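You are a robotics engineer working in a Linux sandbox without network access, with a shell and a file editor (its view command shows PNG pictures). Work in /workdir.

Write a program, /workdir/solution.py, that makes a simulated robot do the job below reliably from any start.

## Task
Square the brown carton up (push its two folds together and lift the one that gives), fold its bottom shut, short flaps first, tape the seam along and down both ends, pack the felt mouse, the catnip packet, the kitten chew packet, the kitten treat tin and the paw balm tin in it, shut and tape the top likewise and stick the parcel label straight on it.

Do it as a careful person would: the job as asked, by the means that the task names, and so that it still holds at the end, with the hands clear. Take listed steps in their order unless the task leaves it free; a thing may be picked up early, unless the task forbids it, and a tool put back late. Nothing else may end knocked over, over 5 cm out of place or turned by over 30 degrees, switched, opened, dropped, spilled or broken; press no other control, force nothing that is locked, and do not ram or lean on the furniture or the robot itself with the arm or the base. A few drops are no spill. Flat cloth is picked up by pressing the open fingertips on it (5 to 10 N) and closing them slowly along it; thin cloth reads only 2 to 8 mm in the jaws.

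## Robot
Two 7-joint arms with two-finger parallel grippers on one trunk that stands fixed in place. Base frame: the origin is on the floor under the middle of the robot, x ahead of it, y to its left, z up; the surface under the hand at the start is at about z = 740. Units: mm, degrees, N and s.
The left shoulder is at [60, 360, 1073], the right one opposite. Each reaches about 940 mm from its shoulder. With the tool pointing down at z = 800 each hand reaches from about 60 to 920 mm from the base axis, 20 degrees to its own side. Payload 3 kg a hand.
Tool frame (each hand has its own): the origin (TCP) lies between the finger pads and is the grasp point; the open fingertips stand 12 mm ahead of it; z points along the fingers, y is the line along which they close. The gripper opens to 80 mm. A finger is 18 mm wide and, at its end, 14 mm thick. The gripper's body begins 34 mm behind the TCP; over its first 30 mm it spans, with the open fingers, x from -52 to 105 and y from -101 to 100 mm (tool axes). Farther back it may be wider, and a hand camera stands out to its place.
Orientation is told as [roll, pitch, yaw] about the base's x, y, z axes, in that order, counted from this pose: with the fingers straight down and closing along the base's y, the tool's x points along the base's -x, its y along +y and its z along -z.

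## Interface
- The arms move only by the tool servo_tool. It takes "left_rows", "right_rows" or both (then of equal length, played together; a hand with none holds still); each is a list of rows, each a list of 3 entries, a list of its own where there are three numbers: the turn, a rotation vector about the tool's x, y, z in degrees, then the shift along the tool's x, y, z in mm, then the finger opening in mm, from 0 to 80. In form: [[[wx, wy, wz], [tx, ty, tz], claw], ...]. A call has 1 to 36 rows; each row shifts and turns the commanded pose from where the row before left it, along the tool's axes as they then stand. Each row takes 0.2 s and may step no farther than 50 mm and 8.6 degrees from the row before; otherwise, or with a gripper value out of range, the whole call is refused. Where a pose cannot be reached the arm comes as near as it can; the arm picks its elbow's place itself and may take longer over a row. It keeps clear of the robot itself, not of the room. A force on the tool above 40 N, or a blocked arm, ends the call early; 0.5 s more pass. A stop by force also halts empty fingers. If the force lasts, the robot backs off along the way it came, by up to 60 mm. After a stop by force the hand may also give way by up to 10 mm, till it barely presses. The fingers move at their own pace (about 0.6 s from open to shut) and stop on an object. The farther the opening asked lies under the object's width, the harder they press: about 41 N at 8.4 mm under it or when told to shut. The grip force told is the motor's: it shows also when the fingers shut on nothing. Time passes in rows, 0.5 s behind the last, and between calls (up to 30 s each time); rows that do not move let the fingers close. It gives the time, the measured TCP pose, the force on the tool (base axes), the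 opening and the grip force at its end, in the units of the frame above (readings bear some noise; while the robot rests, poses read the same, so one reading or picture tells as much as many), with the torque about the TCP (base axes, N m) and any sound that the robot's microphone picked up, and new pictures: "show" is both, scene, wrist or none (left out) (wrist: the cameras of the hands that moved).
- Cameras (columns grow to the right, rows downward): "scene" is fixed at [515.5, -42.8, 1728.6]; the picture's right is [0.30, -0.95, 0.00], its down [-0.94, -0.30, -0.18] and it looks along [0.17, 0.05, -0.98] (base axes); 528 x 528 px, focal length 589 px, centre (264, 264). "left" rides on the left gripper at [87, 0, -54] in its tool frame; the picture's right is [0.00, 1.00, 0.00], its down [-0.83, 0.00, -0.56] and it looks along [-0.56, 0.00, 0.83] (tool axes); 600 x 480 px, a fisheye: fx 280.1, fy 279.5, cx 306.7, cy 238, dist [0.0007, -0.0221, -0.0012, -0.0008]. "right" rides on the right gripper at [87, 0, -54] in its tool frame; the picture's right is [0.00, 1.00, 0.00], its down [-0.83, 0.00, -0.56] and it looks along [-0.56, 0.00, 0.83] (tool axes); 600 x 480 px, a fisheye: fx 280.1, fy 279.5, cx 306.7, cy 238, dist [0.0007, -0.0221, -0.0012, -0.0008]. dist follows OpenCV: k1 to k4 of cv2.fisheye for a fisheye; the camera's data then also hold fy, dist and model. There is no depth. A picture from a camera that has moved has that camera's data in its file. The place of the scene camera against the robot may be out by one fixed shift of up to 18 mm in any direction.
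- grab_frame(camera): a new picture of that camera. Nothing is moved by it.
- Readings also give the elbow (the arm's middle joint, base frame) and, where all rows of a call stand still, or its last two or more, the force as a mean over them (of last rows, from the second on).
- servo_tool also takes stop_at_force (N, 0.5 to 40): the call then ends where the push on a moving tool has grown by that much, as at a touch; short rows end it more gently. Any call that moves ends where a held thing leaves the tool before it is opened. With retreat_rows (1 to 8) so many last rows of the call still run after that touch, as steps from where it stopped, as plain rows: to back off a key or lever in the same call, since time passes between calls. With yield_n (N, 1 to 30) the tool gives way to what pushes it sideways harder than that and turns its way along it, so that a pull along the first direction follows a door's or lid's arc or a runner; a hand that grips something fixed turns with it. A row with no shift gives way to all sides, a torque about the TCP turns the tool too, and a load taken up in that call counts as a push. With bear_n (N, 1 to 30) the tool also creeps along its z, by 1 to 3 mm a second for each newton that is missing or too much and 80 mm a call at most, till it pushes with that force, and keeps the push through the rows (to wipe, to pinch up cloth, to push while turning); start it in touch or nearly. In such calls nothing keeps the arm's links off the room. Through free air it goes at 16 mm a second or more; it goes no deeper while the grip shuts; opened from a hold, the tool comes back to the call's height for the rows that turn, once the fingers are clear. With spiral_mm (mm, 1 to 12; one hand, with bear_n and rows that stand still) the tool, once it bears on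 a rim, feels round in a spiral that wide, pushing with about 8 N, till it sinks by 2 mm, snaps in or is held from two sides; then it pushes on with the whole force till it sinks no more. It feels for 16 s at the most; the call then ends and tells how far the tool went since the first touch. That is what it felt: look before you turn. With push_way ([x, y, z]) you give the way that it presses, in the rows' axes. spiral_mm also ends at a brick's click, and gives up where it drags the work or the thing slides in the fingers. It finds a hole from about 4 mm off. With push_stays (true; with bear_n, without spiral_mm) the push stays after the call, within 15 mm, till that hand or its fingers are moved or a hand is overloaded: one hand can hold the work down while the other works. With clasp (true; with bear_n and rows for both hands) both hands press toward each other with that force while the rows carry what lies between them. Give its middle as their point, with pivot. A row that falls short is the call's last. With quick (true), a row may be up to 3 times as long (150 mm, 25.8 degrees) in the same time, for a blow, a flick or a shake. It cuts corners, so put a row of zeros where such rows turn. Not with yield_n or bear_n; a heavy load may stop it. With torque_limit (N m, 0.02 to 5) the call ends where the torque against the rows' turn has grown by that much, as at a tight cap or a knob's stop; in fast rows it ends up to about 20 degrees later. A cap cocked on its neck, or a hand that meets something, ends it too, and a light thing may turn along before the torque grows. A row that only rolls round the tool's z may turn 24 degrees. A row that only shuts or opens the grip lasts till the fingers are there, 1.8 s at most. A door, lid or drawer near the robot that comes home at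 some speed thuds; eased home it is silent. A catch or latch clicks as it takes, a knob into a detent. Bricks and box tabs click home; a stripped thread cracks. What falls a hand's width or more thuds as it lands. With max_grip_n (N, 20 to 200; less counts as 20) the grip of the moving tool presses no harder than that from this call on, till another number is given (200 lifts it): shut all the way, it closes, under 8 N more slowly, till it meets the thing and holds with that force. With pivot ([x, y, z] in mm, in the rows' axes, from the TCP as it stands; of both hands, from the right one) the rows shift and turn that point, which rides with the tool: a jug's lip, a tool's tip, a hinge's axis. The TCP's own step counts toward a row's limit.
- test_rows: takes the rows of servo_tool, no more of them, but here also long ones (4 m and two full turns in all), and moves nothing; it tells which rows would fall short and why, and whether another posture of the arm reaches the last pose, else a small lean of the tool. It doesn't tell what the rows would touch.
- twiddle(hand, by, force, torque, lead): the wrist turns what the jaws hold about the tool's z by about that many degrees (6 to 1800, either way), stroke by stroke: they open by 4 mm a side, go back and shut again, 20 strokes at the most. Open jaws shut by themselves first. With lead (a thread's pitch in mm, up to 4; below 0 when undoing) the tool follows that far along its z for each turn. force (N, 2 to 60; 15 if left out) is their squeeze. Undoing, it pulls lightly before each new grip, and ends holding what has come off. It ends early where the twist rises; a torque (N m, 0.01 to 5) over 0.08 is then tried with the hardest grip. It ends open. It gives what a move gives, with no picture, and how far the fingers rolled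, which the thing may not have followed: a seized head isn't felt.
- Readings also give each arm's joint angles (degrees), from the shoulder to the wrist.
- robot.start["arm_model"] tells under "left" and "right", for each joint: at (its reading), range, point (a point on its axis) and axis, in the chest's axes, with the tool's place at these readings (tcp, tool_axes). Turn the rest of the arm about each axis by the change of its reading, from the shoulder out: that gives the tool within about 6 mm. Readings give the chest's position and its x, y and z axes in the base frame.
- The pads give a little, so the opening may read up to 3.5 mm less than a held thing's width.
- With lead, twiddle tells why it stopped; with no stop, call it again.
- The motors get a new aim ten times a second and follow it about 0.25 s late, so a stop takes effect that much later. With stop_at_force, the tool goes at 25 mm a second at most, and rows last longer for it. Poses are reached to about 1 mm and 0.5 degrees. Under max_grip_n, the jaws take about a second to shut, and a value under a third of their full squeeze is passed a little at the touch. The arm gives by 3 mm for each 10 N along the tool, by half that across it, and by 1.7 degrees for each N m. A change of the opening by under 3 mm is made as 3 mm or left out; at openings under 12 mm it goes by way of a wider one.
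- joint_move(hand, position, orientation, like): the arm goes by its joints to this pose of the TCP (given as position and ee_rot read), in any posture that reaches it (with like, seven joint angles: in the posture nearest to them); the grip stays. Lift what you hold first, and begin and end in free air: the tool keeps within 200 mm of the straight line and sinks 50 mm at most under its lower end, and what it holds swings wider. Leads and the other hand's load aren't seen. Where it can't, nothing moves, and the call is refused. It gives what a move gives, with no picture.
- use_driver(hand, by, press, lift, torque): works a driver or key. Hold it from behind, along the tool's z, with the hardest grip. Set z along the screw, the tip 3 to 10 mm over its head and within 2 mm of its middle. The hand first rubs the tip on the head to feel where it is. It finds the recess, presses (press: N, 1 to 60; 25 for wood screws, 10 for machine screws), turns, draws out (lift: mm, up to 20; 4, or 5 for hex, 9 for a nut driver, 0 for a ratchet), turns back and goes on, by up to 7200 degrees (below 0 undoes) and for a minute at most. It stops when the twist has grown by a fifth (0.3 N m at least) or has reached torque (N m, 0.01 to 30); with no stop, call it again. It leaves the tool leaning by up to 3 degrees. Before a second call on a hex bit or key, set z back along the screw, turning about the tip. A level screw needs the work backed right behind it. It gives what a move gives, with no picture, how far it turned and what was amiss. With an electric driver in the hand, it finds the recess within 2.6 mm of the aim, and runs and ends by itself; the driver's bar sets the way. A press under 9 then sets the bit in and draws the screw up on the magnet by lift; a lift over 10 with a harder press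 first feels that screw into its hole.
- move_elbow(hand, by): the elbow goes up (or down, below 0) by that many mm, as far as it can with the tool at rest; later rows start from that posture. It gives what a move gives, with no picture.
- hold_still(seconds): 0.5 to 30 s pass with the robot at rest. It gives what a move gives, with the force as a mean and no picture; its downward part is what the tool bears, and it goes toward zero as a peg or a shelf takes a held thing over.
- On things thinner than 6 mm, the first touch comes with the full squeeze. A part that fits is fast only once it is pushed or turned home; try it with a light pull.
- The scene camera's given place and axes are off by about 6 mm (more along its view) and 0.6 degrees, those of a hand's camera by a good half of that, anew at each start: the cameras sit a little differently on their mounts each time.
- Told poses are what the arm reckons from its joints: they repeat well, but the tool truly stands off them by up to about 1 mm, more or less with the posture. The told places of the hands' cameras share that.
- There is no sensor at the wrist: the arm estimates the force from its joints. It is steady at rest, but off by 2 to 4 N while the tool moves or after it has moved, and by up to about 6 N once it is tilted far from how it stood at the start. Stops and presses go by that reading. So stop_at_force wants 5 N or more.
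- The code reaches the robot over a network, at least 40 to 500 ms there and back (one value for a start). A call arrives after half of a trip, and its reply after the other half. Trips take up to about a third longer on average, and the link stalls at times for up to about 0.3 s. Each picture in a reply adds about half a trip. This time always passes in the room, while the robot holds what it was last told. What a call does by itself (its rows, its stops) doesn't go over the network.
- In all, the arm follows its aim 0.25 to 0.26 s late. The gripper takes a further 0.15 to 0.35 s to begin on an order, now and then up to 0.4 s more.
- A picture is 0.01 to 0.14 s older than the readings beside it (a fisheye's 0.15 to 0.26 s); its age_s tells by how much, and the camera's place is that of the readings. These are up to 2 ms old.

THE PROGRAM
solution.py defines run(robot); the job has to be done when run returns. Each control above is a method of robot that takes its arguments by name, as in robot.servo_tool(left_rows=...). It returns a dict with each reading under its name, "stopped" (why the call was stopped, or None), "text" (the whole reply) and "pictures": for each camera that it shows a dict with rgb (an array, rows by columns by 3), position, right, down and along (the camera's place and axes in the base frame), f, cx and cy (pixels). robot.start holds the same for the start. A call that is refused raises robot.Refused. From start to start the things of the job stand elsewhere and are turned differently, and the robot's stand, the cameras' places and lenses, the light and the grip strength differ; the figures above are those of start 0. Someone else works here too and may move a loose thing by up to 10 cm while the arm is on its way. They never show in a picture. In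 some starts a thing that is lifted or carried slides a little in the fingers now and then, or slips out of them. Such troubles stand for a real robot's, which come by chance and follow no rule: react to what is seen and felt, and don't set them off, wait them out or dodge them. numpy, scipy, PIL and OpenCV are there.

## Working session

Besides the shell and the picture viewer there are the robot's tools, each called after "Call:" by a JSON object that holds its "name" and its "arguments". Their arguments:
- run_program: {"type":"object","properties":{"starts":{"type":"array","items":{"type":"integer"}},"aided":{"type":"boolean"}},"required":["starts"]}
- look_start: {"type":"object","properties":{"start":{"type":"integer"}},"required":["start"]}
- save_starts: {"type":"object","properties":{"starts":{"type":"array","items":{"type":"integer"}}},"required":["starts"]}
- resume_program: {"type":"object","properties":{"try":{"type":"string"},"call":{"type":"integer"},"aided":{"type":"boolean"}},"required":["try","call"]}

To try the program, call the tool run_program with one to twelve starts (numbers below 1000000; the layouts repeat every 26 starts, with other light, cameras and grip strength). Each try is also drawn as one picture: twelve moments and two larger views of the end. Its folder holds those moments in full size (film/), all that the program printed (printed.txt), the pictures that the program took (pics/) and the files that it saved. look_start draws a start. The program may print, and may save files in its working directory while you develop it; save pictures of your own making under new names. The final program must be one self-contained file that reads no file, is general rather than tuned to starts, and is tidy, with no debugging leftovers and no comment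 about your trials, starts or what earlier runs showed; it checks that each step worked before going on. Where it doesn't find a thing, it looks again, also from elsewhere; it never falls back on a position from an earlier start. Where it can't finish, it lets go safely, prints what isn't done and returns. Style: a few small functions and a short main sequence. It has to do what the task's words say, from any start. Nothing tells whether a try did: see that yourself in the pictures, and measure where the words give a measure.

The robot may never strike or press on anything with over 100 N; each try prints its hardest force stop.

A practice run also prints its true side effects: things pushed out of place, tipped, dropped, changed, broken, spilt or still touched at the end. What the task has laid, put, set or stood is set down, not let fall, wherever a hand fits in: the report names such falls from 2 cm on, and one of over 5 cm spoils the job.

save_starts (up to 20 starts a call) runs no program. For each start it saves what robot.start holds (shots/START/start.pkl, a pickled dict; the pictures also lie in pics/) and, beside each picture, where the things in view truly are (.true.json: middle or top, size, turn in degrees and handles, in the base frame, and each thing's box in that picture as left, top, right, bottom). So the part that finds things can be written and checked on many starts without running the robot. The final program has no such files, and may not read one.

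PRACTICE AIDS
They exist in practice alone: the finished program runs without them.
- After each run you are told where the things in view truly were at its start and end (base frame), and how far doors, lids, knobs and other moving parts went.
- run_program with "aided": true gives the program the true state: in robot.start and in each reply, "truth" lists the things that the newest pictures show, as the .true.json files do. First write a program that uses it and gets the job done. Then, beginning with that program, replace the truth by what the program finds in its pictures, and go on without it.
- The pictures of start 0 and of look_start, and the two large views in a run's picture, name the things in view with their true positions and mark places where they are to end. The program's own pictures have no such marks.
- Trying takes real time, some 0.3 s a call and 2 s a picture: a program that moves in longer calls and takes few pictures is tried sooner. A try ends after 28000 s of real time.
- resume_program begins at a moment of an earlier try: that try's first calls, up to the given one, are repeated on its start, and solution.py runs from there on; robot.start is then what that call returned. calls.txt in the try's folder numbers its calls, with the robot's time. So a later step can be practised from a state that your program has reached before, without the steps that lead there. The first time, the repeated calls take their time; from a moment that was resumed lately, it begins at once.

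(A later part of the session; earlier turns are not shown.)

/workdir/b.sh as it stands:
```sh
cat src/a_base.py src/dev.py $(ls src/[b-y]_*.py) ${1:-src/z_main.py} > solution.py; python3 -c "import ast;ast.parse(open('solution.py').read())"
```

```bash
cd /workdir && cat src/c_carton.py
```

```text
# The carton. A standing carton's frame lies in the middle of its upper opening, level with the long flaps' creases.
# Its flaps come in the order near, far, right, left, and their angles count inward.
CARD, FLAP, HALF_L, HALF_W, DEEP, TAPE = 3.6, 86.5, 111.8, 86.8, 91.0, 48.0
RIM_BOTTOM_UP, RIM_UPRIGHT = 916.5, 832.5
OPEN, SHUT = (0, 0, 0, -30), (90, 90, 90, 90)
PART_SHUT = ((55, 0, 0, -30), (55, 55, 0, -30), (87, 84, 42, -30), (88, 88, 52, 50))
PLACE = level(581, -115, 0, -20)
BEYOND_CARTON = hand((170, -30, 120))
POSTURE = {'down': (0, 10, 0, 110, 0, 60, 0), 'left ahead': (78, 38, -23, 113, -111, 64, 68),
           'right across': (-3, 22, 17, 114, 80, 75, 54), 'left clasp': (10, 40, 5, 110, 85, 85, -143),
           'right clasp': (0, 25, 0, 145, 100, 75, -165), 'left upright': (70, 30, -12, 125, -115, 75, -12),
           'left label': (-60, 25, 65, 150, -135, 27, 25), 'right gun': (-19, 20, 15, 105, -5, 55, -5)}
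Carton = namedtuple('Carton', 'frame skew flaps')
Tube = namedtuple('Tube', 'wall rise')


def left_wall(skew):
    return shift(85 * sin(skew), 85 * cos(skew))


def carton_model(box, skew, upper=(0, 0, 0, 0), lower=0):
    walls = (shift(-110) @ turn(Z, -90 - skew), shift(110) @ turn(Z, 90 - skew), inverse(left_wall(skew)), left_wall(skew) @ turn(Z, 180))
    blocks = []
    for wall, half, high, angle in zip(walls, (85, 85, 110, 110), (41.5, 41.5, 45.5, 45.5), upper):
        middle = box @ wall @ shift(0, -CARD / 2, -DEEP / 2)
        blocks.append((middle, (half, CARD / 2, high)))
        for end, bend in ((1, angle), (-1, 180 - lower)):
            blocks.append((middle @ shift(z=end * high) @ turn(X, -bend) @ shift(z=FLAP / 2), (half - 2.5, CARD / 2, FLAP / 2)))
    return solid(*blocks)


def on_long_wall(x, y, yaw, skew):
    """The frame of the carton that lies on a long wall, whose middle is at x, y."""
    return level(x, y, TABLE + CARD, yaw) @ frame(axes=np.column_stack([-Y, Z, -X])) @ left_wall(skew) @ shift(z=DEEP / 2)


def on_end_wall(x, y, yaw, skew):
    return level(x, y, TABLE + 110 + CARD, yaw) @ turn(Y, -90) @ turn(Z, skew)


def tube_model(x, y, yaw, skew):
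    return carton_model(on_long_wall(x, y, yaw, skew), skew)


def left_flap_tip(box, skew, yaw):
    return level(*apply(box @ left_wall(skew), (0, CARD / 2, FLAP)), yaw)


def spot(pose):
    return (*pose[:2, 3], heading(pose))


def is_at(box, goal, slack=8):
    return np.linalg.norm((goal - box)[:2, 3]) < slack and abs(heading(goal) - heading(box)) < slack / 4


def see_tube(arms, near=None):
    """The lying carton: the frame of its lower long wall and the angle by which its short walls have risen."""
    def finder(views):
        found = (None, 0)
        if near:
            guesses = around((*spot(near.wall), 90 - near.rise), CORNERS * (6, 6, 2))
            found = best_fit(views, tube_model, guesses, (8, 8, 3, min(7, near.rise / 4)))
        for rise in rises if found[1] < 0.135 else ():
            if found[1] < 0.165:
                guesses = grid(range(560, 840, 50), range(-200, 130, 50), (-20, -2, 16, 34), (90 - rise,))
                found = max(found, best_fit(views, tube_model, guesses, (22, 22, 7, min(7, rise / 4))), key=lambda found: found[1])
                print('   tube search', rise, found)  # DEV
        QUALITY[0] = found[1]  # DEV
        return found[0] if found[1] > 0.12 else None

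    rises = (near.rise,) if near and near.rise < 60 else (2, 10, 22, 38, 55, 72)
    x, y, yaw, skew = find(arms, 'lying carton', finder, HANDS)
    return Tube(level(x, y, TABLE, yaw), 90 - skew)


def see_box(arms, box, flaps, free, busy=(), skew=None):
    """The standing carton, which is thought to be near `box`, with its flaps as in `flaps` or in one of its rows."""
    upright = box[2, 3] < RIM_BOTTOM_UP - 1

    def model(x, y, yaw, skew, *flaps):
        return carton_model(level(x, y, box[2, 3], yaw), skew, flaps, 90 * upright)

    guesses = [(*spot(box), (-2 if upright else 2) if skew is None else skew, *row) for row in np.atleast_2d(flaps)]
    spread = (8, 8, 3, 1.5 if skew is None else 4) + (2 if flaps is SHUT else 7,) * 4
    found = find(arms, 'carton', lambda views: locate(views, model, guesses, spread, 0.13, not busy), free, busy)
    return Carton(level(*found[:2], box[2, 3], found[2]), found[3], found[4:])


def see_parcel(arms, box, free):
    """The frame of the taped carton, which looks like a block with a band round it."""
    def model(x, y, yaw, skew):
        middle = level(x, y, (box[2, 3] + TABLE) / 2, yaw) @ frame(axes=np.column_stack([X, Y + X * sin(skew), Z]))
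        half = np.array([HALF_L, HALF_W, (box[2, 3] - TABLE) / 2]) + CARD / 2
        return solid((middle, half), (middle, (half[0], TAPE / 2, half[2])))

    x, y, yaw, _ = find(arms, 'carton', lambda views: locate(views, model, [(*spot(box), 0)], (8, 8, 3, 2), 0.2), free)
    return level(x, y, box[2, 3], yaw)


def unless_moved(box, seen):
    """A look from a poorer place only counts if the carton has clearly moved."""
    return seen if np.linalg.norm((seen - box)[:2, 3]) > 7 or abs(heading(seen) - heading(box)) > 4 else box


def fold_fingers(wall, left, right, squeeze, lean_left, lean_right):
    """The hands at the two folds, which have risen by the angles `left` and `right` about the crease between them."""
    crease, poses = wall @ shift(0, -110, CARD), {}
    for h, side, length, rise, lean, tip in (('left', 1, 220, left, lean_left, 10.6), ('right', -1, 170, right, lean_right, 9.6)):
        fold = length * (side * Y * cos(rise) + Z * sin(rise)) - side * squeeze * Y
        poses[h] = crease @ hand(fold, -Z * cos(lean) - side * Y * sin(lean), side * Y, (-9 - CARD * sin(max(left, right)), 0, tip))
    return poses


def first_touch(tube, squeeze):
    """The numbers for the fingers on the carton as it lies. The left ones lean out, so that they push at the crease itself."""
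    return 0, max(0, tube.rise - 2), squeeze, max(4, tube.rise - 44), min(0, tube.rise - 17)


def lack_of_room(tube, blocks):
    """The shift of the lying carton that lets the hands get at both its folds."""
    outlines = [hand_outline(pose, 50) for pose in fold_fingers(tube.wall, *first_touch(tube, -4)).values()]
    corners = apply(tube.wall, grid((-132, 132), (110, -110 - 170 * cos(tube.rise)), (CARD,)))

    def cost(way):
        tight = np.interp([gap(outline + way, blocks) for outline in outlines], (-1, 2, 5, 10), (90, 30, 4, 0)).sum()
        return tight + np.linalg.norm(way) / 12 + max(0, -gap(corners + way, blocks)) / 3

    print('   room', [round(gap(outline, blocks)) for outline in outlines], round(gap(corners, blocks)))  # DEV
    if gap(np.vstack(outlines), blocks) > 2.5:
        return 0 * X
    return min(grid(range(-112, 73, 8), range(-90, 91, 3), (0,)), key=cost)


def draw_aside(arms, tube, way):
    """The nearer hand presses on the carton's upper crease and slides it."""
    rise = max(0, tube.rise - 2)
    crease = tube.wall @ shift(0, 110 - 170 * cos(rise), 2 * CARD + 170 * sin(rise))
    h, other, side = ('left', 'right', 1) if crease[1, 3] > -40 else ('right', 'left', -1)
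    arms.go(**{other: hand((680, crease[1, 3] - 300 * side, 1020), -Z, -side * Y)})
    arms.go(**{h: [(crease @ hand(z * Z, -Z, side * Y, TIP), 50) for z in (130, 20)]})
    arms.touch(h, 45, 3)
    arms.nudge(3, **{h: way + 4 * unit(way)})
    arms.nudge(**{h: 130 * Z})


def reach_folds(arms, tube, blocks):
    """Hover over the carton's folds, once there is room at both."""
    for _ in range(6):
        way = lack_of_room(tube, blocks)
        print('   way', way)  # DEV
        if way.any():
            draw_aside(arms, tube, way)
        expected = Tube(frame(way) @ tube.wall, tube.rise)
        arms.go(**{h: (shift(z=130) @ pose, 50) for h, pose in fold_fingers(expected.wall, 0, tube.rise, -8, -15, -15).items()})
        tube = see_tube(arms, expected)
        if np.linalg.norm((tube.wall - expected.wall)[:3, 3]) < 12 and not lack_of_room(tube, blocks).any():
            return tube
    raise Trouble("the fingers find no room at the carton's folds")


def seat_fingers(arms, h, tube):
    """Feel a hand down into the gap beside its fold."""
    for slack in (4, 1.5, 7, -1):
        pose = fold_fingers(tube.wall, *first_touch(tube, -slack))[h]
        arms.go(15, **{h: shift(z=15) @ pose})
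        arms.move(1.5, feel=6, **{h: pose})
        show(arms, 'seat %.1f' % slack, (h,))  # DEV
        if (arms.pose(h) - pose)[2, 3] < 2:
            return
    raise Trouble("the fingers do not get down beside the carton's fold")


def bend_creases(arms, tube, goal):
    """Push the two folds together, lift the one that gives and bend the creases past square, as they spring back."""
    arms.go(25, **{h: shift(z=50) @ pose for h, pose in fold_fingers(tube.wall, *first_touch(tube, -4)).items()})
    for h in HANDS:
        seat_fingers(arms, h, tube)
    # Each key holds its rows, how far the carton has been drawn to its goal, and the numbers for the fingers.
    keys = ((0, 0, 0, 0, -2, 4, -15), (7, 0, 0, 0, 11, 4, -15), (10, 0, 0, 4, 12, 4, -10), (6, 0, 0.2, 10, 10, 4, -3), (7, 0, 0.5, 20, 8, 4, -2),
            (8, 0.4, 0.7, 35, 6, 4, -5), (10, 1, 0.7, 50, 4.5, 5, -6), (10, 1, 25, 60, 2, 15, 3), (12, 1, 58, 62, 1, 18, 15), (8, 1, 66, 72, 1, 28, 24),
            (3, 1, 66, 72, 1, 28, 24), (8, 1, 58, 62, 0, 18, 15), (8, 1, 32, 74, 0, 30, 15), (8, 1, 12, 86, 0, 36, 15))
    states = np.vstack([np.linspace(a[1:], b[1:], b[0] + 1)[1:] for a, b in zip(keys, keys[1:])])
    poses = [fold_fingers(between(tube.wall, goal, state[0]), *np.maximum(state[1:], first_touch(tube, -2))) for state in states]
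    arms.move(**{h: [pose[h] for pose in poses] for h in HANDS})
    arms.nudge(2, left=12 * Y + 4 * Z, right=2 * Z - 3 * Y)
    arms.nudge(left=20 * Y + 120 * Z)
    arms.nudge(4, right=5 * Z - 40 * Y)
    arms.nudge(right=120 * Z - 100 * Y)


def square_up(arms, work):
    arms.go(left=hand((680, 130, 1020), -Z, Y), right=hand((680, -200, 1020), -Z, -Y))
    work.tube = see_tube(arms)
    if work.tube.rise < 60:
        goal = level(660, min(-105, work.label[1, 3] - 395), TABLE, 0)
        bend_creases(arms, reach_folds(arms, work.tube, work.blocks), goal)
        arms.go(left=(hand((600, 40, 1060)), 80), right=(hand((640, -340, 1060)), 80))
        work.tube = see_tube(arms, Tube(goal, 73))
    if work.tube.rise < 60:
        raise Trouble('the carton does not stay square')


def pinch_flap(arms, grip, posture, approach, squeeze):
    arms.jump('left', frame(approach) @ grip, POSTURE[posture])
    arms.go(left=[(shift(-75, 0, approach[2] / 3) @ grip, 70), shift(-60) @ grip])
    arms.move(15, left=grip)
    if not 1 < arms.jaws('left', 0, grip=squeeze) < 7:
        raise Trouble('the flap is not in the fingers')


def stand_on_end(arms, grip, rim, camera, skew):
    """Tip the carton up by the pinched flap and set it down at its place."""
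    way = []
    for part in np.linspace(0, 1, 16)[1:]:
        height = TABLE + (rim + 63.5 - TABLE) * sin(90 * part) + (grip[2, 3] - TABLE) * cos(90 * part) + min(130 * part, 25)
        way.append(shift(*grip[:2, 3] + part * ((650, -40) - grip[:2, 3]), height) @ turn(Y, 90 * part) @ frame(axes=grip[:3, :3]))
    arms.move(left=way)
    show(arms, 'up', q=True)  # DEV
    goal = PLACE @ turn(Z, 0.4 * (skew - np.clip(skew, -2.3, 2.3))) @ shift(z=rim)
    held = goal @ left_wall(skew) @ hand((0, CARD / 2, 72), -Z, camera)
    arms.move(angle=7, left=shift(z=28) @ held, right=(goal @ hand((30, -240, 200), -Z, -Y), 0))
    for last in (False, False, True):
        arms.move(10, left=held)
        arms.touch('left', 25)
        carton = see_box(arms, goal, (0, 0, 0, 0), ('right',), ('left',), skew)
        if last or is_at(carton.frame, goal):
            return carton
        arms.nudge(5, left=14 * Z)
        held = between(carton.frame, goal, 0.75) @ inverse(carton.frame) @ arms.aim['left']


def splay_flap(arms, carton):
    """Bend the pinched left flap outward, while the right hand holds the carton down."""
    crease = carton.frame @ left_wall(carton.skew) @ shift(y=CARD / 2)
    steady = carton.frame @ inverse(left_wall(carton.skew)) @ hand((25, -CARD / 2, FLAP), -Z, -Y, TIP)
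    pinched = inverse(crease) @ arms.aim['left']
    arms.go(right=[shift(z=z) @ steady for z in (70, 10)])
    arms.touch('right', 20, 2)
    show(arms, 'down %s' % pinched[:3, 3])  # DEV
    arms.move(left=[crease @ turn(X, -bend) @ pinched for bend in (*np.linspace(0, 65, 13), 65, *np.linspace(65, 35, 5))])
    arms.jaws('left', 30)
    arms.move(left=arms.aim['left'] @ shift(z=-70))
    arms.go(right=[shift(z=50) @ steady, crease @ hand((15, -420, 190), -Z, -Y)])
    return carton._replace(flaps=OPEN)


def stand_bottom_up(arms, work):
    """Take the lying carton by its upper flap and stand it on its top flaps."""
    arms.go(left=(hand((600, 40, 1060)), 80), right=(hand((640, -340, 1060)), 80))
    work.tube = see_tube(arms, work.tube)
    if work.tube.rise < 60:
        square_up(arms, work)
    wall, rise = work.tube
    grip = left_flap_tip(on_long_wall(*spot(wall), 90 - rise), 90 - rise, heading(wall)) @ hand((25, 0, 0), X, Y)
    pinch_flap(arms, grip, 'left ahead', (-50, 60, 110), 40)
    carton = stand_on_end(arms, grip, RIM_BOTTOM_UP, -X, 91 - rise)
    work.carton = splay_flap(arms, carton)


def lay_on_end_wall(arms, work):
    """Clasp the bottom-up carton between the hands and lay it on its far wall, with its opening toward the robot."""
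    def clasp(part, slack=0.0, rise=0.0):
        angle = 90 * part
        height = TABLE + 175.6 * sin(angle) + 158 * cos(angle) + min(150 * part, 12, 150 - 150 * part) + rise
        middle = level(*(start[:2, 3] + part * ((715, -120) - start[:2, 3])), height, heading(start) * (1 - part)) @ turn(Y, angle)
        return {h: middle @ hand(side * (HALF_W + CARD / 2 + slack) * Y, -side * Y, -Z, TIP) for h, side in zip(HANDS, (1, -1))}

    arms.travel('left', work.carton.frame @ hand((0, 250, 170), -Z, Y))
    arms.travel('right', work.carton.frame @ hand((100, -200, 170), -Z, -Y))
    start = unless_moved(work.carton.frame, see_parcel(arms, work.carton.frame, HANDS)) @ shift(-62, 0, -18.5)
    for h, opening in zip(HANDS, (0, 50)):
        arms.jump(h, clasp(0, 60, 170)[h], POSTURE[h + ' clasp'])
        arms.go(**{h: (clasp(0, 40, 60)[h], opening)})
    arms.go(**clasp(0, 12))
    arms.move(3, **clasp(0, -5))
    show(arms, 'clasp')  # DEV
    poses = [clasp(0, -5, 4)] + [clasp(part, -5, 4) for part in np.linspace(0, 1, 21)[1:]]
    arms.move(15, **{h: [pose[h] for pose in poses] for h in HANDS})
    arms.move(2, **clasp(1, -5, -2))
    show(arms, 'down')  # DEV
    arms.move(3, **clasp(1, 10, -2))
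    arms.go(**{h: [clasp(1, 50, 20)[h], clasp(1, 70, 200)[h]] for h in HANDS})
    arms.jump('right', hand((680, -400, 1100)), POSTURE['down'])


def stand_upright(arms, work):
    """Take the lying carton by its left flap and stand it on its bottom."""
    def model(x, y, yaw, skew):
        return carton_model(on_end_wall(x, y, yaw, skew), skew, lower=90)

    arms.go(left=hand((560, 50, 1120)))
    x, y, yaw, skew = find(arms, 'carton on its end', lambda views: locate(views, model, [(643, -119, 0, -2)], (10, 8, 3, 1.5), 0.16), ('left',))
    grip = left_flap_tip(on_end_wall(x, y, yaw, skew), skew, yaw) @ hand((25, 0, 0), X, Z)
    pinch_flap(arms, grip, 'left upright', (-90, 40, 170), 200)
    work.carton = splay_flap(arms, stand_on_end(arms, grip, RIM_UPRIGHT, X, -2.3))


def flap_edge(crease, inward, angle, reach=FLAP):
    """A point on the outer face of a flap that is folded in by `angle`."""
    return crease + reach * (Z * cos(angle) + inward * sin(angle)) + CARD / 2 * (Z * sin(angle) - inward * cos(angle))


def press_and_roll(first, last):
    """Pairs of flap angle and depth of pressing: the pads bear on the flap's edge and take it over by friction."""
    first = first * (abs(first) > 5)
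    angles = [a for a in (3, 6, 10, 15, 21, 28, 35, 45, 55, 65, 75, 85, 95, 104, 112) if first < a <= last]
    depths = np.interp([first] + angles, (0, 14, 30, 50), (5, 4.5, 2, 0.5))
    return [(first, depths[0] - short) for short in (25, 13, 7, 4, 2, 0)] + list(zip(angles, depths[1:]))


def fold_short_flap(arms, h, carton):
    """The left hand takes the near flap, the right hand the far one."""
    end, camera = (-1, Y) if h == 'left' else (1, Y * cos(32) - X * sin(32))

    def fingers(angle, depth):
        point = flap_edge(end * HALF_L * X - 4 * Z, -end * X, angle, FLAP - depth) + 3 * end * X
        return box @ hand(point + Z * 15 * np.tan(np.radians(max(0, angle - 90))), -Z, camera, TIP)

    arms.travel(h, carton.frame @ hand((30 * end, 5 - 5 * end, 160), -Z, camera), 0)
    box, skew, flaps = see_box(arms, carton.frame, carton.flaps, (h,), skew=carton.skew)
    start = flaps[HANDS.index(h)]
    if start < 42:
        keys = press_and_roll(start, 112)
        arms.go(**{h: fingers(keys[0][0], -35)})
        arms.move(**{h: [fingers(*key) for key in keys] + [fingers(112, 0.5)] * 2
                     + [fingers(angle, 0) for angle in (95, 78, 62)] + [shift(z=z) @ fingers(55, 0) for z in (5, 40, 75)]})
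        flaps[HANDS.index(h)] = 55
    arms.go(**{h: box @ (hand((-60, 300, 180), -Z, Y) if h == 'left' else hand((45, -200, 200)))})
    return Carton(box, None, flaps)


def fold_right_flap(arms, box, start):
    """The left hand holds both short flaps down till the right long flap has come over them."""
    def on_edge(angle, depth):
        dip = max(0, angle - 35)
        point = flap_edge(45 * X - HALF_W * Y, Y, angle, FLAP - depth)
        return box @ hand(point, Y * cos(dip) - Z * sin(dip), Z, (-9, 0, 0))

    hold, keys = box @ hand((0, 14, -4.2), -Z, Y, TIP), press_and_roll(start, 35)
    arms.go(left=(shift(z=80) @ hold, 80), right=(on_edge(keys[0][0], -40), 0))
    arms.move(left=[(shift(z=z) @ hold, np.interp(z, (0, 12, 40), (62, 64, 80))) for z in np.linspace(72, 0, 10)])
    arms.move(right=[on_edge(*key) for key in keys])
    arms.move(left=[hold @ shift(out, 0, -up) for up, out in ((10, 0), (25, 3), (45, 8), (70, 15), (100, 25), (130, 40))])
    arms.move(left=box @ hand((-75, 100, 170)), right=[on_edge(48, 0.5)])
    arms.move(right=[on_edge(angle, 0.5) for angle in (56, 64, 72, 80, 80, 80)]
              + [on_edge(angle, -1) for angle in (72, 64, 56, 48, 40)] + [on_edge(30, -12), on_edge(15, -20)])


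def shut_long_flaps(arms, carton):
    """The right hand lays its flap down; the left one brings the other over and stays, holding the seam."""
    def on_face(angle):
        return box @ hand(flap_edge(90 * X - HALF_W * Y, Y, angle, 55), Y * sin(35) - Z * cos(35), Z, BACK_EDGE)

    def astride(angle):
        crease = HALF_W * Y - 82 * X
        at_tip = crease + min(62, FLAP * cos(angle) - 10) * Z + (CARD / 2 - FLAP * sin(angle)) * Y
        return box @ hand((flap_edge(crease, -Y, angle, 62) if angle > 0 else at_tip) - 25 * Y, -Z, -X, TIP)

    box = carton.frame
    arms.move(right=[along(box, 0, -25, 25) @ on_face(35)] + [on_face(a) for a in (25, 35, 45, 55, 65, 75, 83, 88, 91, 94)])
    box, _, (*_, splay) = see_box(arms, box, [(90, 90, 89, carton.flaps[3] - more) for more in (0, 25)], ('left',))
    first = min(-30, splay)
    arms.go(left=(along(box, 0, 17, 45) @ astride(first), 50))
    arms.move(15, left=[along(box, 0, 17) @ astride(first)] + [astride(angle) for angle in np.linspace(first - 7, 90, 18)])
    arms.nudge(2, left=-4 * Z)
    show(arms, 'shut')  # DEV
    arms.move(right=[along(box, 0, -out, up) @ on_face(94) for out, up in ((20, 40), (150, 140))])
    arms.go(right=box @ BEYOND_CARTON)
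    box, _, flaps = see_box(arms, box, grid((90,), (90,), (89, 55), (89, 50, splay)), ('right',), ('left',))
    if min(flaps[2:]) < 75:
        raise Trouble('the long flaps are not held shut')
    return box


def shut_flaps(arms, carton):
    """Fold in the flaps that are still open, the short ones first."""
    for h in HANDS:
        carton = fold_short_flap(arms, h, carton)
    arms.jump('right', carton.frame @ hand((45, -230, 160), Y, Z), POSTURE['right across'])
    arms.go(left=(carton.frame @ hand((0, 14, 150), -Z, Y), 80))
    carton = see_box(arms, carton.frame, carton.flaps, ('left',))
    if carton.flaps[2] < 25:
        if min(carton.flaps[:2]) < 42:
            raise Trouble('a short flap does not stay folded')
        fold_right_flap(arms, carton.frame, carton.flaps[2])
        carton = see_box(arms, carton.frame, (87, 84, 38, carton.flaps[3]), ('left',))
    else:
        arms.go(left=carton.frame @ hand((-75, 100, 170)))
    if carton.flaps[2] < 25:
        raise Trouble('a long flap does not stay folded')
    return shut_long_flaps(arms, carton)


def taping_place(view, rim):
    """Where the hand with the tape gun has room behind the carton: nearer than usual if the white leaflet leans there."""
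    table = np.median(view.tone[100:400, 150:450] @ (-1, 0, 1))
    for back in range(45, 0, -3):
        foot = apply(PLACE, (388 - 0.36 * (rim - TABLE) - back, -25, TABLE)) + grid((0,), (0, 8, 16, 24), (0,))
        if (sample(view.tone, view.project(foot)) @ (-1, 0, 1)).max() > table + 0.25:
            return PLACE @ shift(-back, 0, rim)
    return PLACE @ shift(z=rim)


def slide_carton(arms, work, goal):
    """The right hand joins the left on the shut flaps, and together they slide the carton."""
    for _ in range(2):
        box = work.carton.frame
        if not is_at(box, goal):
            press = box @ hand((100, -38, -2.5), -Z * cos(8) - X * sin(8), -X, BACK_EDGE)
            arms.go(right=[(shift(z=z) @ press, 50) for z in (50, 14)])
            arms.move(2, right=press)
            show(arms, 'both', q=True)  # DEV
            arms.move(4, angle=1, **{h: goal @ inverse(box) @ arms.aim[h] for h in HANDS})
            show(arms, 'slid')  # DEV
            arms.go(right=[shift(z=40) @ arms.aim['right'], goal @ BEYOND_CARTON])
            work.carton = work.carton._replace(frame=see_box(arms, goal, SHUT, ('right',), ('left',)).frame)
```

```bash
cd /workdir && cat src/a_base.py src/z_main.py src/dev.py
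```

```text
from collections import namedtuple
from contextlib import suppress
from functools import cache, partial
from types import SimpleNamespace

import cv2
import numpy as np
from scipy.ndimage import gaussian_filter1d
from scipy.spatial.transform import Rotation

# Poses are 4x4 matrices; lengths are in mm, angles in degrees.
X, Y, Z = np.eye(3)
HANDS = ('left', 'right')
SHOULDER = {'left': np.array([60, 360, 1073]), 'right': np.array([60, -360, 1073])}
TABLE = 740.0
FREE = 32  # The length of a row in free air.


class Trouble(Exception):
    """A step did not work."""


def sin(a):
    return np.sin(np.radians(a))


def cos(a):
    return np.cos(np.radians(a))


def unit(v):
    return np.asarray(v, float) / np.linalg.norm(v)


def frame(point=(0, 0, 0), axes=np.eye(3)):
    pose = np.eye(4)
    pose[:3, :3], pose[:3, 3] = axes, point
    return pose


def shift(x=0.0, y=0.0, z=0.0):
    return frame((x, y, z))


def turn(axis, angle):
    return frame(axes=Rotation.from_rotvec(unit(axis) * angle, degrees=True).as_matrix())


def level(x, y, z, yaw):
    return shift(x, y, z) @ turn(Z, yaw)


def heading(pose):
    return np.degrees(np.arctan2(pose[1, 0], pose[0, 0]))


def apply(pose, points):
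    return np.asarray(points, float) @ pose[:3, :3].T + pose[:3, 3]


def inverse(pose):
    return np.linalg.inv(pose)


def along(base, x=0.0, y=0.0, z=0.0):
    """A shift along the axes of `base`."""
    return frame(base[:3, :3] @ (x, y, z))


def swing(pose):
    return Rotation.from_matrix(pose[:3, :3]).as_rotvec(degrees=True)


def between(a, b, part):
    turned = Rotation.from_rotvec(swing(inverse(a) @ b) * part, degrees=True).as_matrix()
    return frame(a[:3, 3] + (b[:3, 3] - a[:3, 3]) * part, a[:3, :3] @ turned)


def hand(point, pointing=-Z, camera=-X, touch=(0, 0, 0)):
    """The tool pose that puts the tool's own point `touch` at `point`."""
    z = unit(pointing)
    x = unit(camera - z * (z @ camera))
    return frame(point, np.column_stack([x, np.cross(z, x), z])) @ frame(-np.array(touch, float))


TIP, BACK_EDGE = (0, 0, 12), (-9, 0, 12)
DOWN = hand((0, 0, 0))


def overreach(h, pose):
    """By how much the wrist would lie too far from its shoulder for comfort. Stretched out, the arm gets 9 mm farther."""
    arm = apply(inverse(pose), SHOULDER[h]) + 207 * Z
    return max(0, np.hypot(arm[2], np.hypot(*arm[:2]) - 88) - 710)


def to_shoulder(h, pose):
    return unit((SHOULDER[h] - pose[:3, 3]) * (1, 1, 0))


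def within_reach(h, pose, stretch=0):
    return frame(1.1 * max(0, overreach(h, pose) - stretch) * to_shoulder(h, pose)) @ pose


def way_round(h, start, goal):
    """The poses that lead a hand to a goal with its fingers downward, turning the way round that the wrist allows."""
    stop = -55 if h == 'left' else 55
    old, new = [(heading(pose) - stop) % 360 + stop for pose in (start, goal)]
    half = level(*(start + goal)[:3, 3] / 2, (old + new) / 2) @ turn(X, 180)
    return [half, goal] if abs(new - old) > 150 else [goal]


class Arms:
    """Moves the hands along poses and keeps the newest readings."""

    def __init__(self, robot):
        self.robot, self.last = robot, dict(robot.start)
        self.claw = {h: min(80.0, self.last[h + '_width']) for h in HANDS}
        self.aim = {h: self.pose(h) for h in HANDS}
        self.camera_offset = {h: np.zeros(3) for h in HANDS}
        self.heard = ''  # DEV

    def pose(self, h):
        axes = Rotation.from_euler('xyz', self.last[h + '_ee_rot'], degrees=True).as_matrix()
        return frame(self.last[h + '_position'], axes) @ DOWN

    def force(self, h):
        return np.array(self.last[h + '_wrist_force'])

    def width(self, h):
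        return self.last[h + '_width']

    def holds(self, h):
        return self.width(h) > self.claw[h] + 1.5

    def call(self, control, **arguments):
        try:
            reply = getattr(self.robot, control)(**arguments)
        except self.robot.Refused as why:
            raise Trouble('the robot refused a move: %s' % why)
        self.last.update(reply)
        self.heard += ''.join(line for line in reply['text'].split('\n') if line.startswith('heard'))  # DEV
        note(self, reply)  # DEV
        return reply

    def move(self, step=FREE, angle=8, feel=None, grip=None, **ways):
        """Lead each named hand through its list of poses, or of (pose, opening), in step with the other.

        With `feel` the move ends at a touch of that force, and True tells so."""
        ways = {h: way if isinstance(way, list) else [way] for h, way in ways.items()}
        track = {h: [(self.aim[h], self.claw[h])] for h in ways}
        for i in range(max(map(len, ways.values()))):
            goal = {h: way[min(i, len(way) - 1)] for h, way in ways.items()}
            goal = {h: g if isinstance(g, tuple) else (g, track[h][-1][1]) for h, g in goal.items()}
            gaps = [inverse(track[h][-1][0]) @ goal[h][0] for h in ways]
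            count = int(max(max(np.linalg.norm(g[:3, 3]) / step, np.linalg.norm(swing(g)) / angle) for g in gaps) - 1e-6) + 1
            for h in ways:
                start = track[h][-1][0]
                track[h] += [(between(start, goal[h][0], (k + 1) / count), goal[h][1]) for k in range(count)]
        options = {name: value for name, value in (('stop_at_force', feel), ('max_grip_n', grip)) if value}
        for first in range(0, len(track[next(iter(ways))]) - 1, 36):
            for h in ways:
                part = track[h][first:first + 37]
                gaps = [inverse(a[0]) @ b[0] for a, b in zip(part, part[1:])]
                options[h + '_rows'] = [[swing(g).tolist(), g[:3, 3].tolist(), float(p[1])] for g, p in zip(gaps, part[1:])]
                self.aim[h], self.claw[h] = part[-1]
            reply = self.call('servo_tool', **options)
            if reply['stopped'] or 'short by' in reply['text']:
                self.aim.update({h: self.pose(h) for h in (HANDS if reply['stopped'] else ways)})
                if feel and reply['stopped']:
                    return True
                raise Trouble(reply['stopped'] or 'a pose was out of reach')
        return False

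    def go(self, step=FREE, **ways):
        """Move through free air; there the readings tell where the hands are really aimed."""
        self.move(step, **ways)
        for h in ways:
            self.aim[h] = frame(self.pose(h)[:3, 3], between(self.aim[h], self.pose(h), 0.5)[:3, :3])

    def travel(self, h, pose, opening=None, step=FREE):
        self.go(step, **{h: [(p, self.claw[h] if opening is None else opening) for p in way_round(h, self.aim[h], pose)]})

    def nudge(self, step=FREE, **offsets):
        self.move(step, **{h: frame(offset) @ self.aim[h] for h, offset in offsets.items()})

    def touch(self, h, reach, press=0.0):
        """Sink slowly by `reach` at the most, till the hand meets something, and then by `press` more."""
        if not self.move(1.5, feel=5, **{h: shift(z=-reach) @ self.aim[h]}):
            raise Trouble('the hand met nothing where it should have')
        if press:
            self.nudge(2, **{h: -press * Z})

    def jaws(self, h, opening, grip=None):
        """Open or shut a hand, wait for the fingers to come to rest and tell how far apart they are."""
        for _ in range(5):
            before = self.width(h)
            self.move(grip=grip, **{h: (self.aim[h], opening)})
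            if abs(self.width(h) - before) < 0.5 or abs(self.width(h) - opening) < 0.7:
                break
        return self.width(h)

    def jump(self, h, pose, posture):
        """Go through free air by the joints, into the posture nearest to the given one."""
        angles = Rotation.from_matrix((pose @ DOWN)[:3, :3]).as_euler('xyz', degrees=True)
        self.call('joint_move', hand=h, position=pose[:3, 3].tolist(), orientation=angles.tolist(), like=list(posture))
        self.aim[h] = self.pose(h)


def survey(arms, work):
    """Calibrate the cameras, and find the label, the tape gun and what else stands about."""
    arms.go(**{h: (frame((*arms.aim[h][:2, 3], 1060), arms.aim[h][:3, :3]), 80) for h in HANDS})
    first = {h: calibrate(arms, h) for h in HANDS}
    arms.go(left=OVER_FEEDER, right=OVER_GUN)
    for h in HANDS:
        arms.camera_offset[h] = max(first[h], calibrate(arms, h), key=lambda found: found[1])[0]
    print('  cal', arms.camera_offset)  # DEV
    work.label, work.gun = see_label(arms), see_gun(arms)
    work.blocks = [goods_board(work.label), gun_board(work.gun)] + things_about(arms, GOODS, work.label)


def raise_hand(arms, h):
    back = arms.aim[h] @ shift(z=-50 * (not arms.holds(h)))
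    with suppress(Trouble):
        arms.go(20, **{h: [back, shift(z=max(0, 1080 - back[2, 3])) @ back]})


def let_go(arms, work, h):
    for _ in range(2):
        if h == 'right' and has_gun(arms):
            raise_hand(arms, h)
            with suppress(Trouble):
                put_gun_back(arms, work.gun)
    if arms.holds(h):
        arms.move(5, feel=6, **{h: shift(z=TABLE + 14 - arms.aim[h][2, 3]) @ arms.aim[h]})
    if arms.holds(h) or arms.claw[h] < 1:
        arms.jaws(h, min(80, arms.width(h) + 14))


def draw_back(arms, work):
    """Take the load off the hands, set down what they hold and bring them up to either side."""
    arms.aim = {h: arms.pose(h) for h in HANDS}
    with suppress(Trouble):
        arms.nudge(3, **{h: 12 * unit(arms.force(h)) if np.linalg.norm(arms.force(h)) > 5 else 0 * Z for h in HANDS})
    if has_gun(arms):  # The tape tears off while the other hand still holds the carton.
        off_seam = max(0, 160 + (inverse(PLACE) @ arms.aim['right'])[1, 3])
        for pose in (arms.aim['right'] @ shift(z=-off_seam), GUN_ASIDE):
            with suppress(Trouble):
                arms.go(15, right=pose)
    for h in sorted(HANDS, key=lambda h: (arms.holds(h), -arms.aim[h][2, 3])):
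        for _ in range(2):
            with suppress(Trouble):
                let_go(arms, work, h)
        raise_hand(arms, h)
        with suppress(Trouble):
            arms.jump(h, hand((600, 380 if h == 'left' else -380, 1100)), POSTURE['down'])


def insist(arms, work, name, step):
    """Do a step; after a mishap the hands draw back and it starts anew from what they then see."""
    for _ in range(7):
        checkpoint(arms, work, name)  # DEV
        try:
            step(arms, work)
            return True
        except Trouble as why:
            fail(arms, why)  # DEV
            print('While trying to %s: %s.' % (name, why))
            draw_back(arms, work)
            if any(map(arms.holds, HANDS)):
                break
    return False


def run(robot):
    arms, work = Arms(robot), SimpleNamespace(touched=set())
    steps = [('look round', survey),
             ('square the carton up', square_up),
             ('stand it bottom up', stand_bottom_up),
             ('shut and tape its bottom', shut_and_tape),
             ('lay it over', lay_on_end_wall),
             ('stand it upright', stand_upright),
             *[('pack the ' + good.name, partial(pack, good)) for good in GOODS],
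             ('shut and tape its top', shut_and_tape),
             ('stick the label on', label_box)]
    while steps and insist(arms, work, *steps[0]):
        steps.pop(0)
    if steps:
        print('Not done: %s.' % ', '.join(name for name, _ in steps))
    else:
        draw_back(arms, work)
        print('The parcel is done.')
import pickle, warnings, sys, traceback, builtins
warnings.simplefilter('ignore')
np.set_printoptions(precision=1, suppress=True, linewidth=200)
TIGHT = {}; COUNT = [0]; SAVED = [0]; QUALITY = [0]; FITS = []; SEEN = {'truth': {}, 'pics': {}, 'poses': {}}
LOG = open('log.txt', 'w')
def print(*a, loud=False):
    builtins.print(*a, file=LOG, flush=True)
    if loud or str(a[0]).startswith(('Not done', 'The parcel')): builtins.print(*a)
def note(a, rep):
    COUNT[0] += 1
    if rep.get('pictures'):
        SEEN['truth'].update({e['name']: e for e in rep.get('truth', [])})
        for h, p in rep['pictures'].items(): SEEN['pics'][h] = dict(p, rgb=cv2.imencode('.png', p['rgb'])[1]); SEEN['poses'][h] = a.pose(h) if h in HANDS else None
    for h in HANDS:
        q = np.array(a.last[h + '_joint angles']); m = np.minimum(q - (-164, -99, -164, 6, -164, -33, -209), (164, 99, 164, 174, 164, 179, 119) - q)
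        key = (h, m.argmin()) if m.min() < 8 else None
        if key and key != TIGHT.get(h): print('   #%d tight %s' % (COUNT[0], h), q.round().astype(int), [f.name for f in traceback.extract_stack() if f.name not in ('call', 'move', 'go', 'note', 'nudge', 'to')][-1])
        TIGHT[h] = key
    e = a.last['left_elbow']
    if e[1] > 610 and e[2] < 1260: print('   #%d low elbow' % COUNT[0], e)
    for l in rep.get('text', '').split('\n'):
        if l.strip() and not l.startswith(('clock', 'left_', 'right_', 'chest', 'stops so far', 'left joints', 'right joints', 'hardest press', 'heard: rip', 'taken')) and '.png' not in l and 'as much as was asked' not in l: print('   #%d NOTE' % COUNT[0], l[:200])
def show(a, tag='', hs=HANDS, q=False):
    print(tag, '#%d t=%.0f' % (COUNT[0], a.last['clock']), *['%s%s F%s w%.0f%s' % (h[0], a.pose(h)[:3, 3], a.force(h), a.width(h), ' q%s' % np.round(a.last[h + '_joint angles']).astype(int) if q else '') for h in hs])
def tbox(T):
    c = T['brown carton']; yaw = (c['yaw'] + 90) % 180 - 90; F = level(*c['centre'], yaw)
    W = {k.split()[2]: apply(inverse(F), e['centre']) for k, e in T.items() if k.endswith('wall')}
    if 'back' in W: sk = np.degrees(np.arcsin(W['back'][0] / 170))
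    elif W: w = next(iter(W.values())); sk = np.degrees(np.arcsin((w[0] - np.sign(w[0]) * 111.8) / 85))
    else: sk = 0
    return np.array([*apply(F, (85 * sin(sk), 85 * cos(sk) + 1.8, 0))[:2], yaw, sk])
def tflaps(T):
    return ' '.join('%s%d' % (''.join(w[0] for w in k.split()[2:4]), e['now']) for k, e in sorted(T.items()) if k.endswith('flap') and 'now' in e)
def report(a, name, found):
    T = SEEN['truth']; SAVED[0] += 1; err = ''
    if hasattr(found, 'top'): found = found.top
    if found is not None and np.ndim(found) == 2: found = np.array(spot(found))
    try:
        if name == 'carton': err = '%s %s' % (found[:4] - tbox(T), tflaps(T))
        elif name == 'lying carton': c = T['brown carton']; err = found[:3] - (*c['centre'][:2], c['yaw'] + 90)
        elif name == 'carton on its end': err = left_flap_tip(on_end_wall(*found), found[3], found[2])[:3, 3] + 43.3 * X - T['brown carton back top flap']['centre']
        elif name == 'tape gun': g = T['blue tape gun']; err = (level(*found[:2], 0, found[2]) @ shift(-141.5, 50.5))[:2, 3] - g['centre'][:2]
        elif name.startswith('label'): err = found[:2] - T['parcel label']['centre'][:2]
        elif name in T: err = found[:2] - T[name]['centre'][:2]
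    except Exception: pass
    print('SEE %d #%d t=%.0f %s %s q%.2f err %s' % (SAVED[0], COUNT[0], a.last['clock'], name, found, QUALITY[0], err), *(sorted(FITS, key=lambda f: -f[4])[:2] if name.endswith(('tin', 'packet')) else ()), 'tilt %d' % T[name]['tilt'] if T.get(name, {}).get('tilt') else ''); FITS.clear()
    pickle.dump(dict(SEEN, tag=name, found=found, offset=a.camera_offset, width={h: a.width(h) for h in HANDS}), open('v%03d_%s.pkl' % (SAVED[0], name.split()[-1]), 'wb'))
    LAST[0] = T; QUALITY[0] = 0
    for k in SEEN: SEEN[k] = {}
LAST = [{}]
def packed(a, box):
    print('   packed', *['%s%s y%d t%d' % (g.name.split()[-2], apply(inverse(box), LAST[0][g.name]['centre']).round(), LAST[0][g.name]['yaw'], LAST[0][g.name].get('tilt', 0)) for g in GOODS if g.name in LAST[0] and LAST[0][g.name]['centre'][1] < 50])
def fail(a, why):
    print('FAILED #%d t=%.0f' % (COUNT[0], a.last['clock']), str(why)[:90], '|', ' < '.join('%s:%d' % (f.name, f.lineno) for f in traceback.extract_tb(why.__traceback__)[:0:-1]), loud=True)
    show(a, 'end', q=True)
    for cam in HANDS + ('scene',): a.call('grab_frame', camera=cam)
    report(a, 'failed', None)
def peek(a, tag, cams=('scene',)):
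    for c in cams: a.call('grab_frame', camera=c)
    T = SEEN['truth']
    if 'brown carton' not in T: return report(a, tag, None)
    box = tbox(T); L = T.get('parcel label')
    print('peek', tag, box, L and (apply(inverse(level(*box[:2], 834.3, box[2])), L['centre']), L['yaw'] - box[2] + 90, L.get('tilt')), *['%s F%s w%.1f' % (h[0], a.force(h), a.width(h)) for h in HANDS], loud=tag == 'labelled')
    report(a, tag, None)
def checkpoint(a, work, name):
    state = {k: tuple(v) if isinstance(v, tuple) else v for k, v in vars(work).items()}
    pickle.dump((name, state, a.camera_offset, a.claw), open('ck%d.pkl' % COUNT[0], 'wb')); print('STEP #%d t=%.0f %s' % (COUNT[0], a.last['clock'], name))
```

```bash
cd /workdir && cat x_b.py; cat runs/114*/log.txt | head -80; cat rs.py; cat fin.py
```

```text
def bend_creases(arms, tube, goal):
    arms.go(25, **{h: shift(z=50) @ pose for h, pose in fold_fingers(tube.wall, *first_touch(tube, -4)).items()})
    for h in HANDS:
        seat_fingers(arms, h, tube)
    keys = ((0, 0, 0, 0, -2, 4, -15), (7, 0, 0, 0, 11, 4, -15), (10, 0, 0, 4, 12, 4, -10), (6, 0, 0.2, 10, 10, 4, -3), (7, 0, 0.5, 20, 8, 4, -2),
            (8, 0.4, 0.7, 35, 6, 4, -5), (10, 1, 0.7, 50, 4.5, 5, -6), (10, 1, 25, 60, 2, 15, 3), (12, 1, 58, 62, 1, 18, 15), (8, 1, 66, 72, 1, 28, 24),
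            (3, 1, 66, 72, 1, 28, 24), (8, 1, 58, 62, 0, 18, 15), (8, 1, 32, 74, 0, 30, 15), (8, 1, 12, 86, 0, 36, 15))
    states = np.vstack([np.linspace(a[1:], b[1:], b[0] + 1)[1:] for a, b in zip(keys, keys[1:])])
    poses = [fold_fingers(between(tube.wall, goal, state[0]), *np.maximum(state[1:], first_touch(tube, -2))) for state in states]
    cuts = [0, 36, 48, 58, 64, 70, 72, 74, 76, 78, 81, 89, 105]
    for a, b in zip(cuts, cuts[1:]):
        arms.move(**{h: [pose[h] for pose in poses[a:b]] for h in HANDS})
        T = {e['name']: e for c in HANDS for e in arms.call('grab_frame', camera=c)['truth']}
        print(states[b - 1][1:3], *['%s d%s F%s' % (h[0], (arms.pose(h) - arms.aim[h])[1:3, 3], arms.force(h)[1:]) for h in HANDS], [(k[13:17], e['centre'][1:], e.get('now')) for k, e in T.items() if k in ('brown carton', 'brown carton right wall')], loud=True)
    raise SystemExit
STEP #0 t=9 square the carton up
   tube search 2 (array([633.9,   4.5,  11.7,  88.4]), np.float64(0.17937798835770866))
SEE 1 #3 t=12 lying carton [633.9   4.5  11.7  88.4] q0.18 err [ 3.9 -0.5 -0.3] 
   room [-1, 44] 7
   way [  0 -12   0]
   tube search 1.611815636231654 (array([632.4,  -8.4,  12.1,  87.7]), np.float64(0.1384003271106951))
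SEE 2 #12 t=42 lying carton [632.4  -8.4  12.1  87.7] q0.14 err [ 2.4 -1.4  0.1] 
   room [10, 32] 20
seat 4.0 #15 t=59 l[606.6 111.7 753.6] F[-0.5  0.2 -0.2] w50
seat 4.0 #17 t=64 r[ 692.4 -291.6  755.9] F[-1.2  2.7  1.2] w50
[ 0.6 31.2] l d[ 2.1 -0.8] F[ 6.1 -2.7] r d[-2.3  1. ] F[-3.7  1.9] [('', [-40.0, 743.0], None), ('righ', [-219.0, 791.0], 35.3)]
[ 0.7 50. ] l d[-0.1 -0. ] F[ 1.2 -1.7] r d[-0.1  0.1] F[-0.3  0.8] [('', [-109.0, 743.0], None), ('righ', [-271.0, 812.0], 53.2)]
[25. 60.] l d[-0.6  0.3] F[ 0.6 -2.8] r d[-0.1 -0.1] F[ 0.7 -0.8] [('', [-117.0, 790.0], None), ('righ', [-261.0, 821.0], 84.8)]
[41.5 61. ] l d[-0.5  0.8] F[ 2.4 -1.6] r d[ 1.  -0.6] F[ 0.9 -0.8] [('', [-134.0, 815.0], None), ('righ', [-260.0, 821.0], 102.8)]
[58. 62.] l d[-0.   0.5] F[-1.7  0. ] r d[ 0.5 -0.6] F[ 0.8 -0.4] [('', [-158.0, 836.0], None), ('righ', [-260.0, 821.0], 120.0)]
[60.  64.5] l d[-0.3  0.5] F[-0.4 -2. ] r d[0. 0.] F[ 0.9 -0.7] [('', [-162.0, 838.0], None), ('righ', [-257.0, 823.0], 124.6)]
[62. 67.] l d[-0.5  1. ] F[-0.2 -2. ] r d[ 0.6 -0.5] F[-0.5 -0.6] [('', [-166.0, 839.0], None), ('righ', [-254.0, 824.0], 129.2)]
[64.  69.5] l d[-0.4  1.3] F[-0.1 -0.4] r d[0.1 0. ] F[-0.3 -0.2] [('', [-164.0, 840.0], None), ('righ', [-245.0, 820.0], 133.3)]
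[66. 72.] l d[3.7 1.5] F[9.2 0.6] r d[-3.6 -1.1] F[-7.4 -3. ] [('', [-164.0, 842.0], None), ('righ', [-243.0, 821.0], 135.0)]
[66. 72.] l d[3.8 1.5] F[9.2 0.7] r d[-3.5 -1.1] F[-7.5 -3. ] [('', [-164.0, 842.0], None), ('righ', [-243.0, 821.0], 135.0)]
[58. 62.] l d[-0.3  1. ] F[0.3 0. ] r d[0.4 0.1] F[1.4 1.5] [('', [-153.0, 835.0], None), ('righ', [-255.0, 815.0], 119.0)]
[12. 86.] l d[0.6 0.3] F[ 1.1 -0.5] r d[-0.5  2.7] F[0.  6.2] [('', [-104.0, 764.0], None), ('righ', [-222.0, 828.0], 96.2)]
#!/usr/bin/env python3
# rs.py run count [extra.py] -> solution.py that goes on from that step's checkpoint
import sys,base64,os
d=open('runs/%s/ck%s.pkl'%(sys.argv[1].replace('_','_start'),sys.argv[2]),'rb').read()
s=open('src/z_main.py').read()
s=s.replace("    while steps and insist","""    import base64; name, state, arms.camera_offset, arms.claw = pickle.loads(base64.b64decode(%r))
    vars(work).update(state)
    if 'carton' in state: work.carton = Carton(*state['carton'])
    if 'tube' in state: work.tube = Tube(*state['tube'])
    steps = steps[[n for n, _ in steps].index(name):][:%s]
    while steps and insist"""%(base64.b64encode(d),os.environ.get('N','99')))
if len(sys.argv)>3: s+='\n'+open(sys.argv[3]).read()
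open('t_x.py','w').write(s); os.system('sh b.sh t_x.py')
# builds the final solution.py (no DEV) and lists unused or undefined names
import glob,ast,builtins,collections,sys
s=''.join(open(f).read().rstrip('\n')+'\n\n\n' for f in sorted(glob.glob('src/?_*.py'))).rstrip('\n')+'\n'
s=''.join(l for l in s.splitlines(True) if '# DEV' not in l)
open(sys.argv[1] if len(sys.argv)>1 else 'solution.py','w').write(s)
t=ast.parse(s); load=collections.Counter(); store=set()
for n in ast.walk(t):
    if isinstance(n,ast.Name): (load.update([n.id]) if isinstance(n.ctx,ast.Load) else store.add(n.id))
    elif isinstance(n,(ast.FunctionDef,ast.ClassDef)): store.add(n.name)
    elif isinstance(n,ast.arg): store.add(n.arg)
    elif isinstance(n,ast.alias): store.add(n.asname or n.name)
    elif isinstance(n,ast.ExceptHandler) and n.name: store.add(n.name)
attrs={n.attr for n in ast.walk(t) if isinstance(n,ast.Attribute)}
print('unused',store-set(load)-attrs,'undefined',set(load)-store-set(dir(builtins)))
L=s.split('\n'); print(len(L),'lines; longest',max(map(len,L)),'; over 130:',sum(len(l)>130 for l in L))
print(sorted(((n.end_lineno-n.lineno+1,n.name) for n in ast.walk(t) if isinstance(n,ast.FunctionDef)),reverse=True)[:8])
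```

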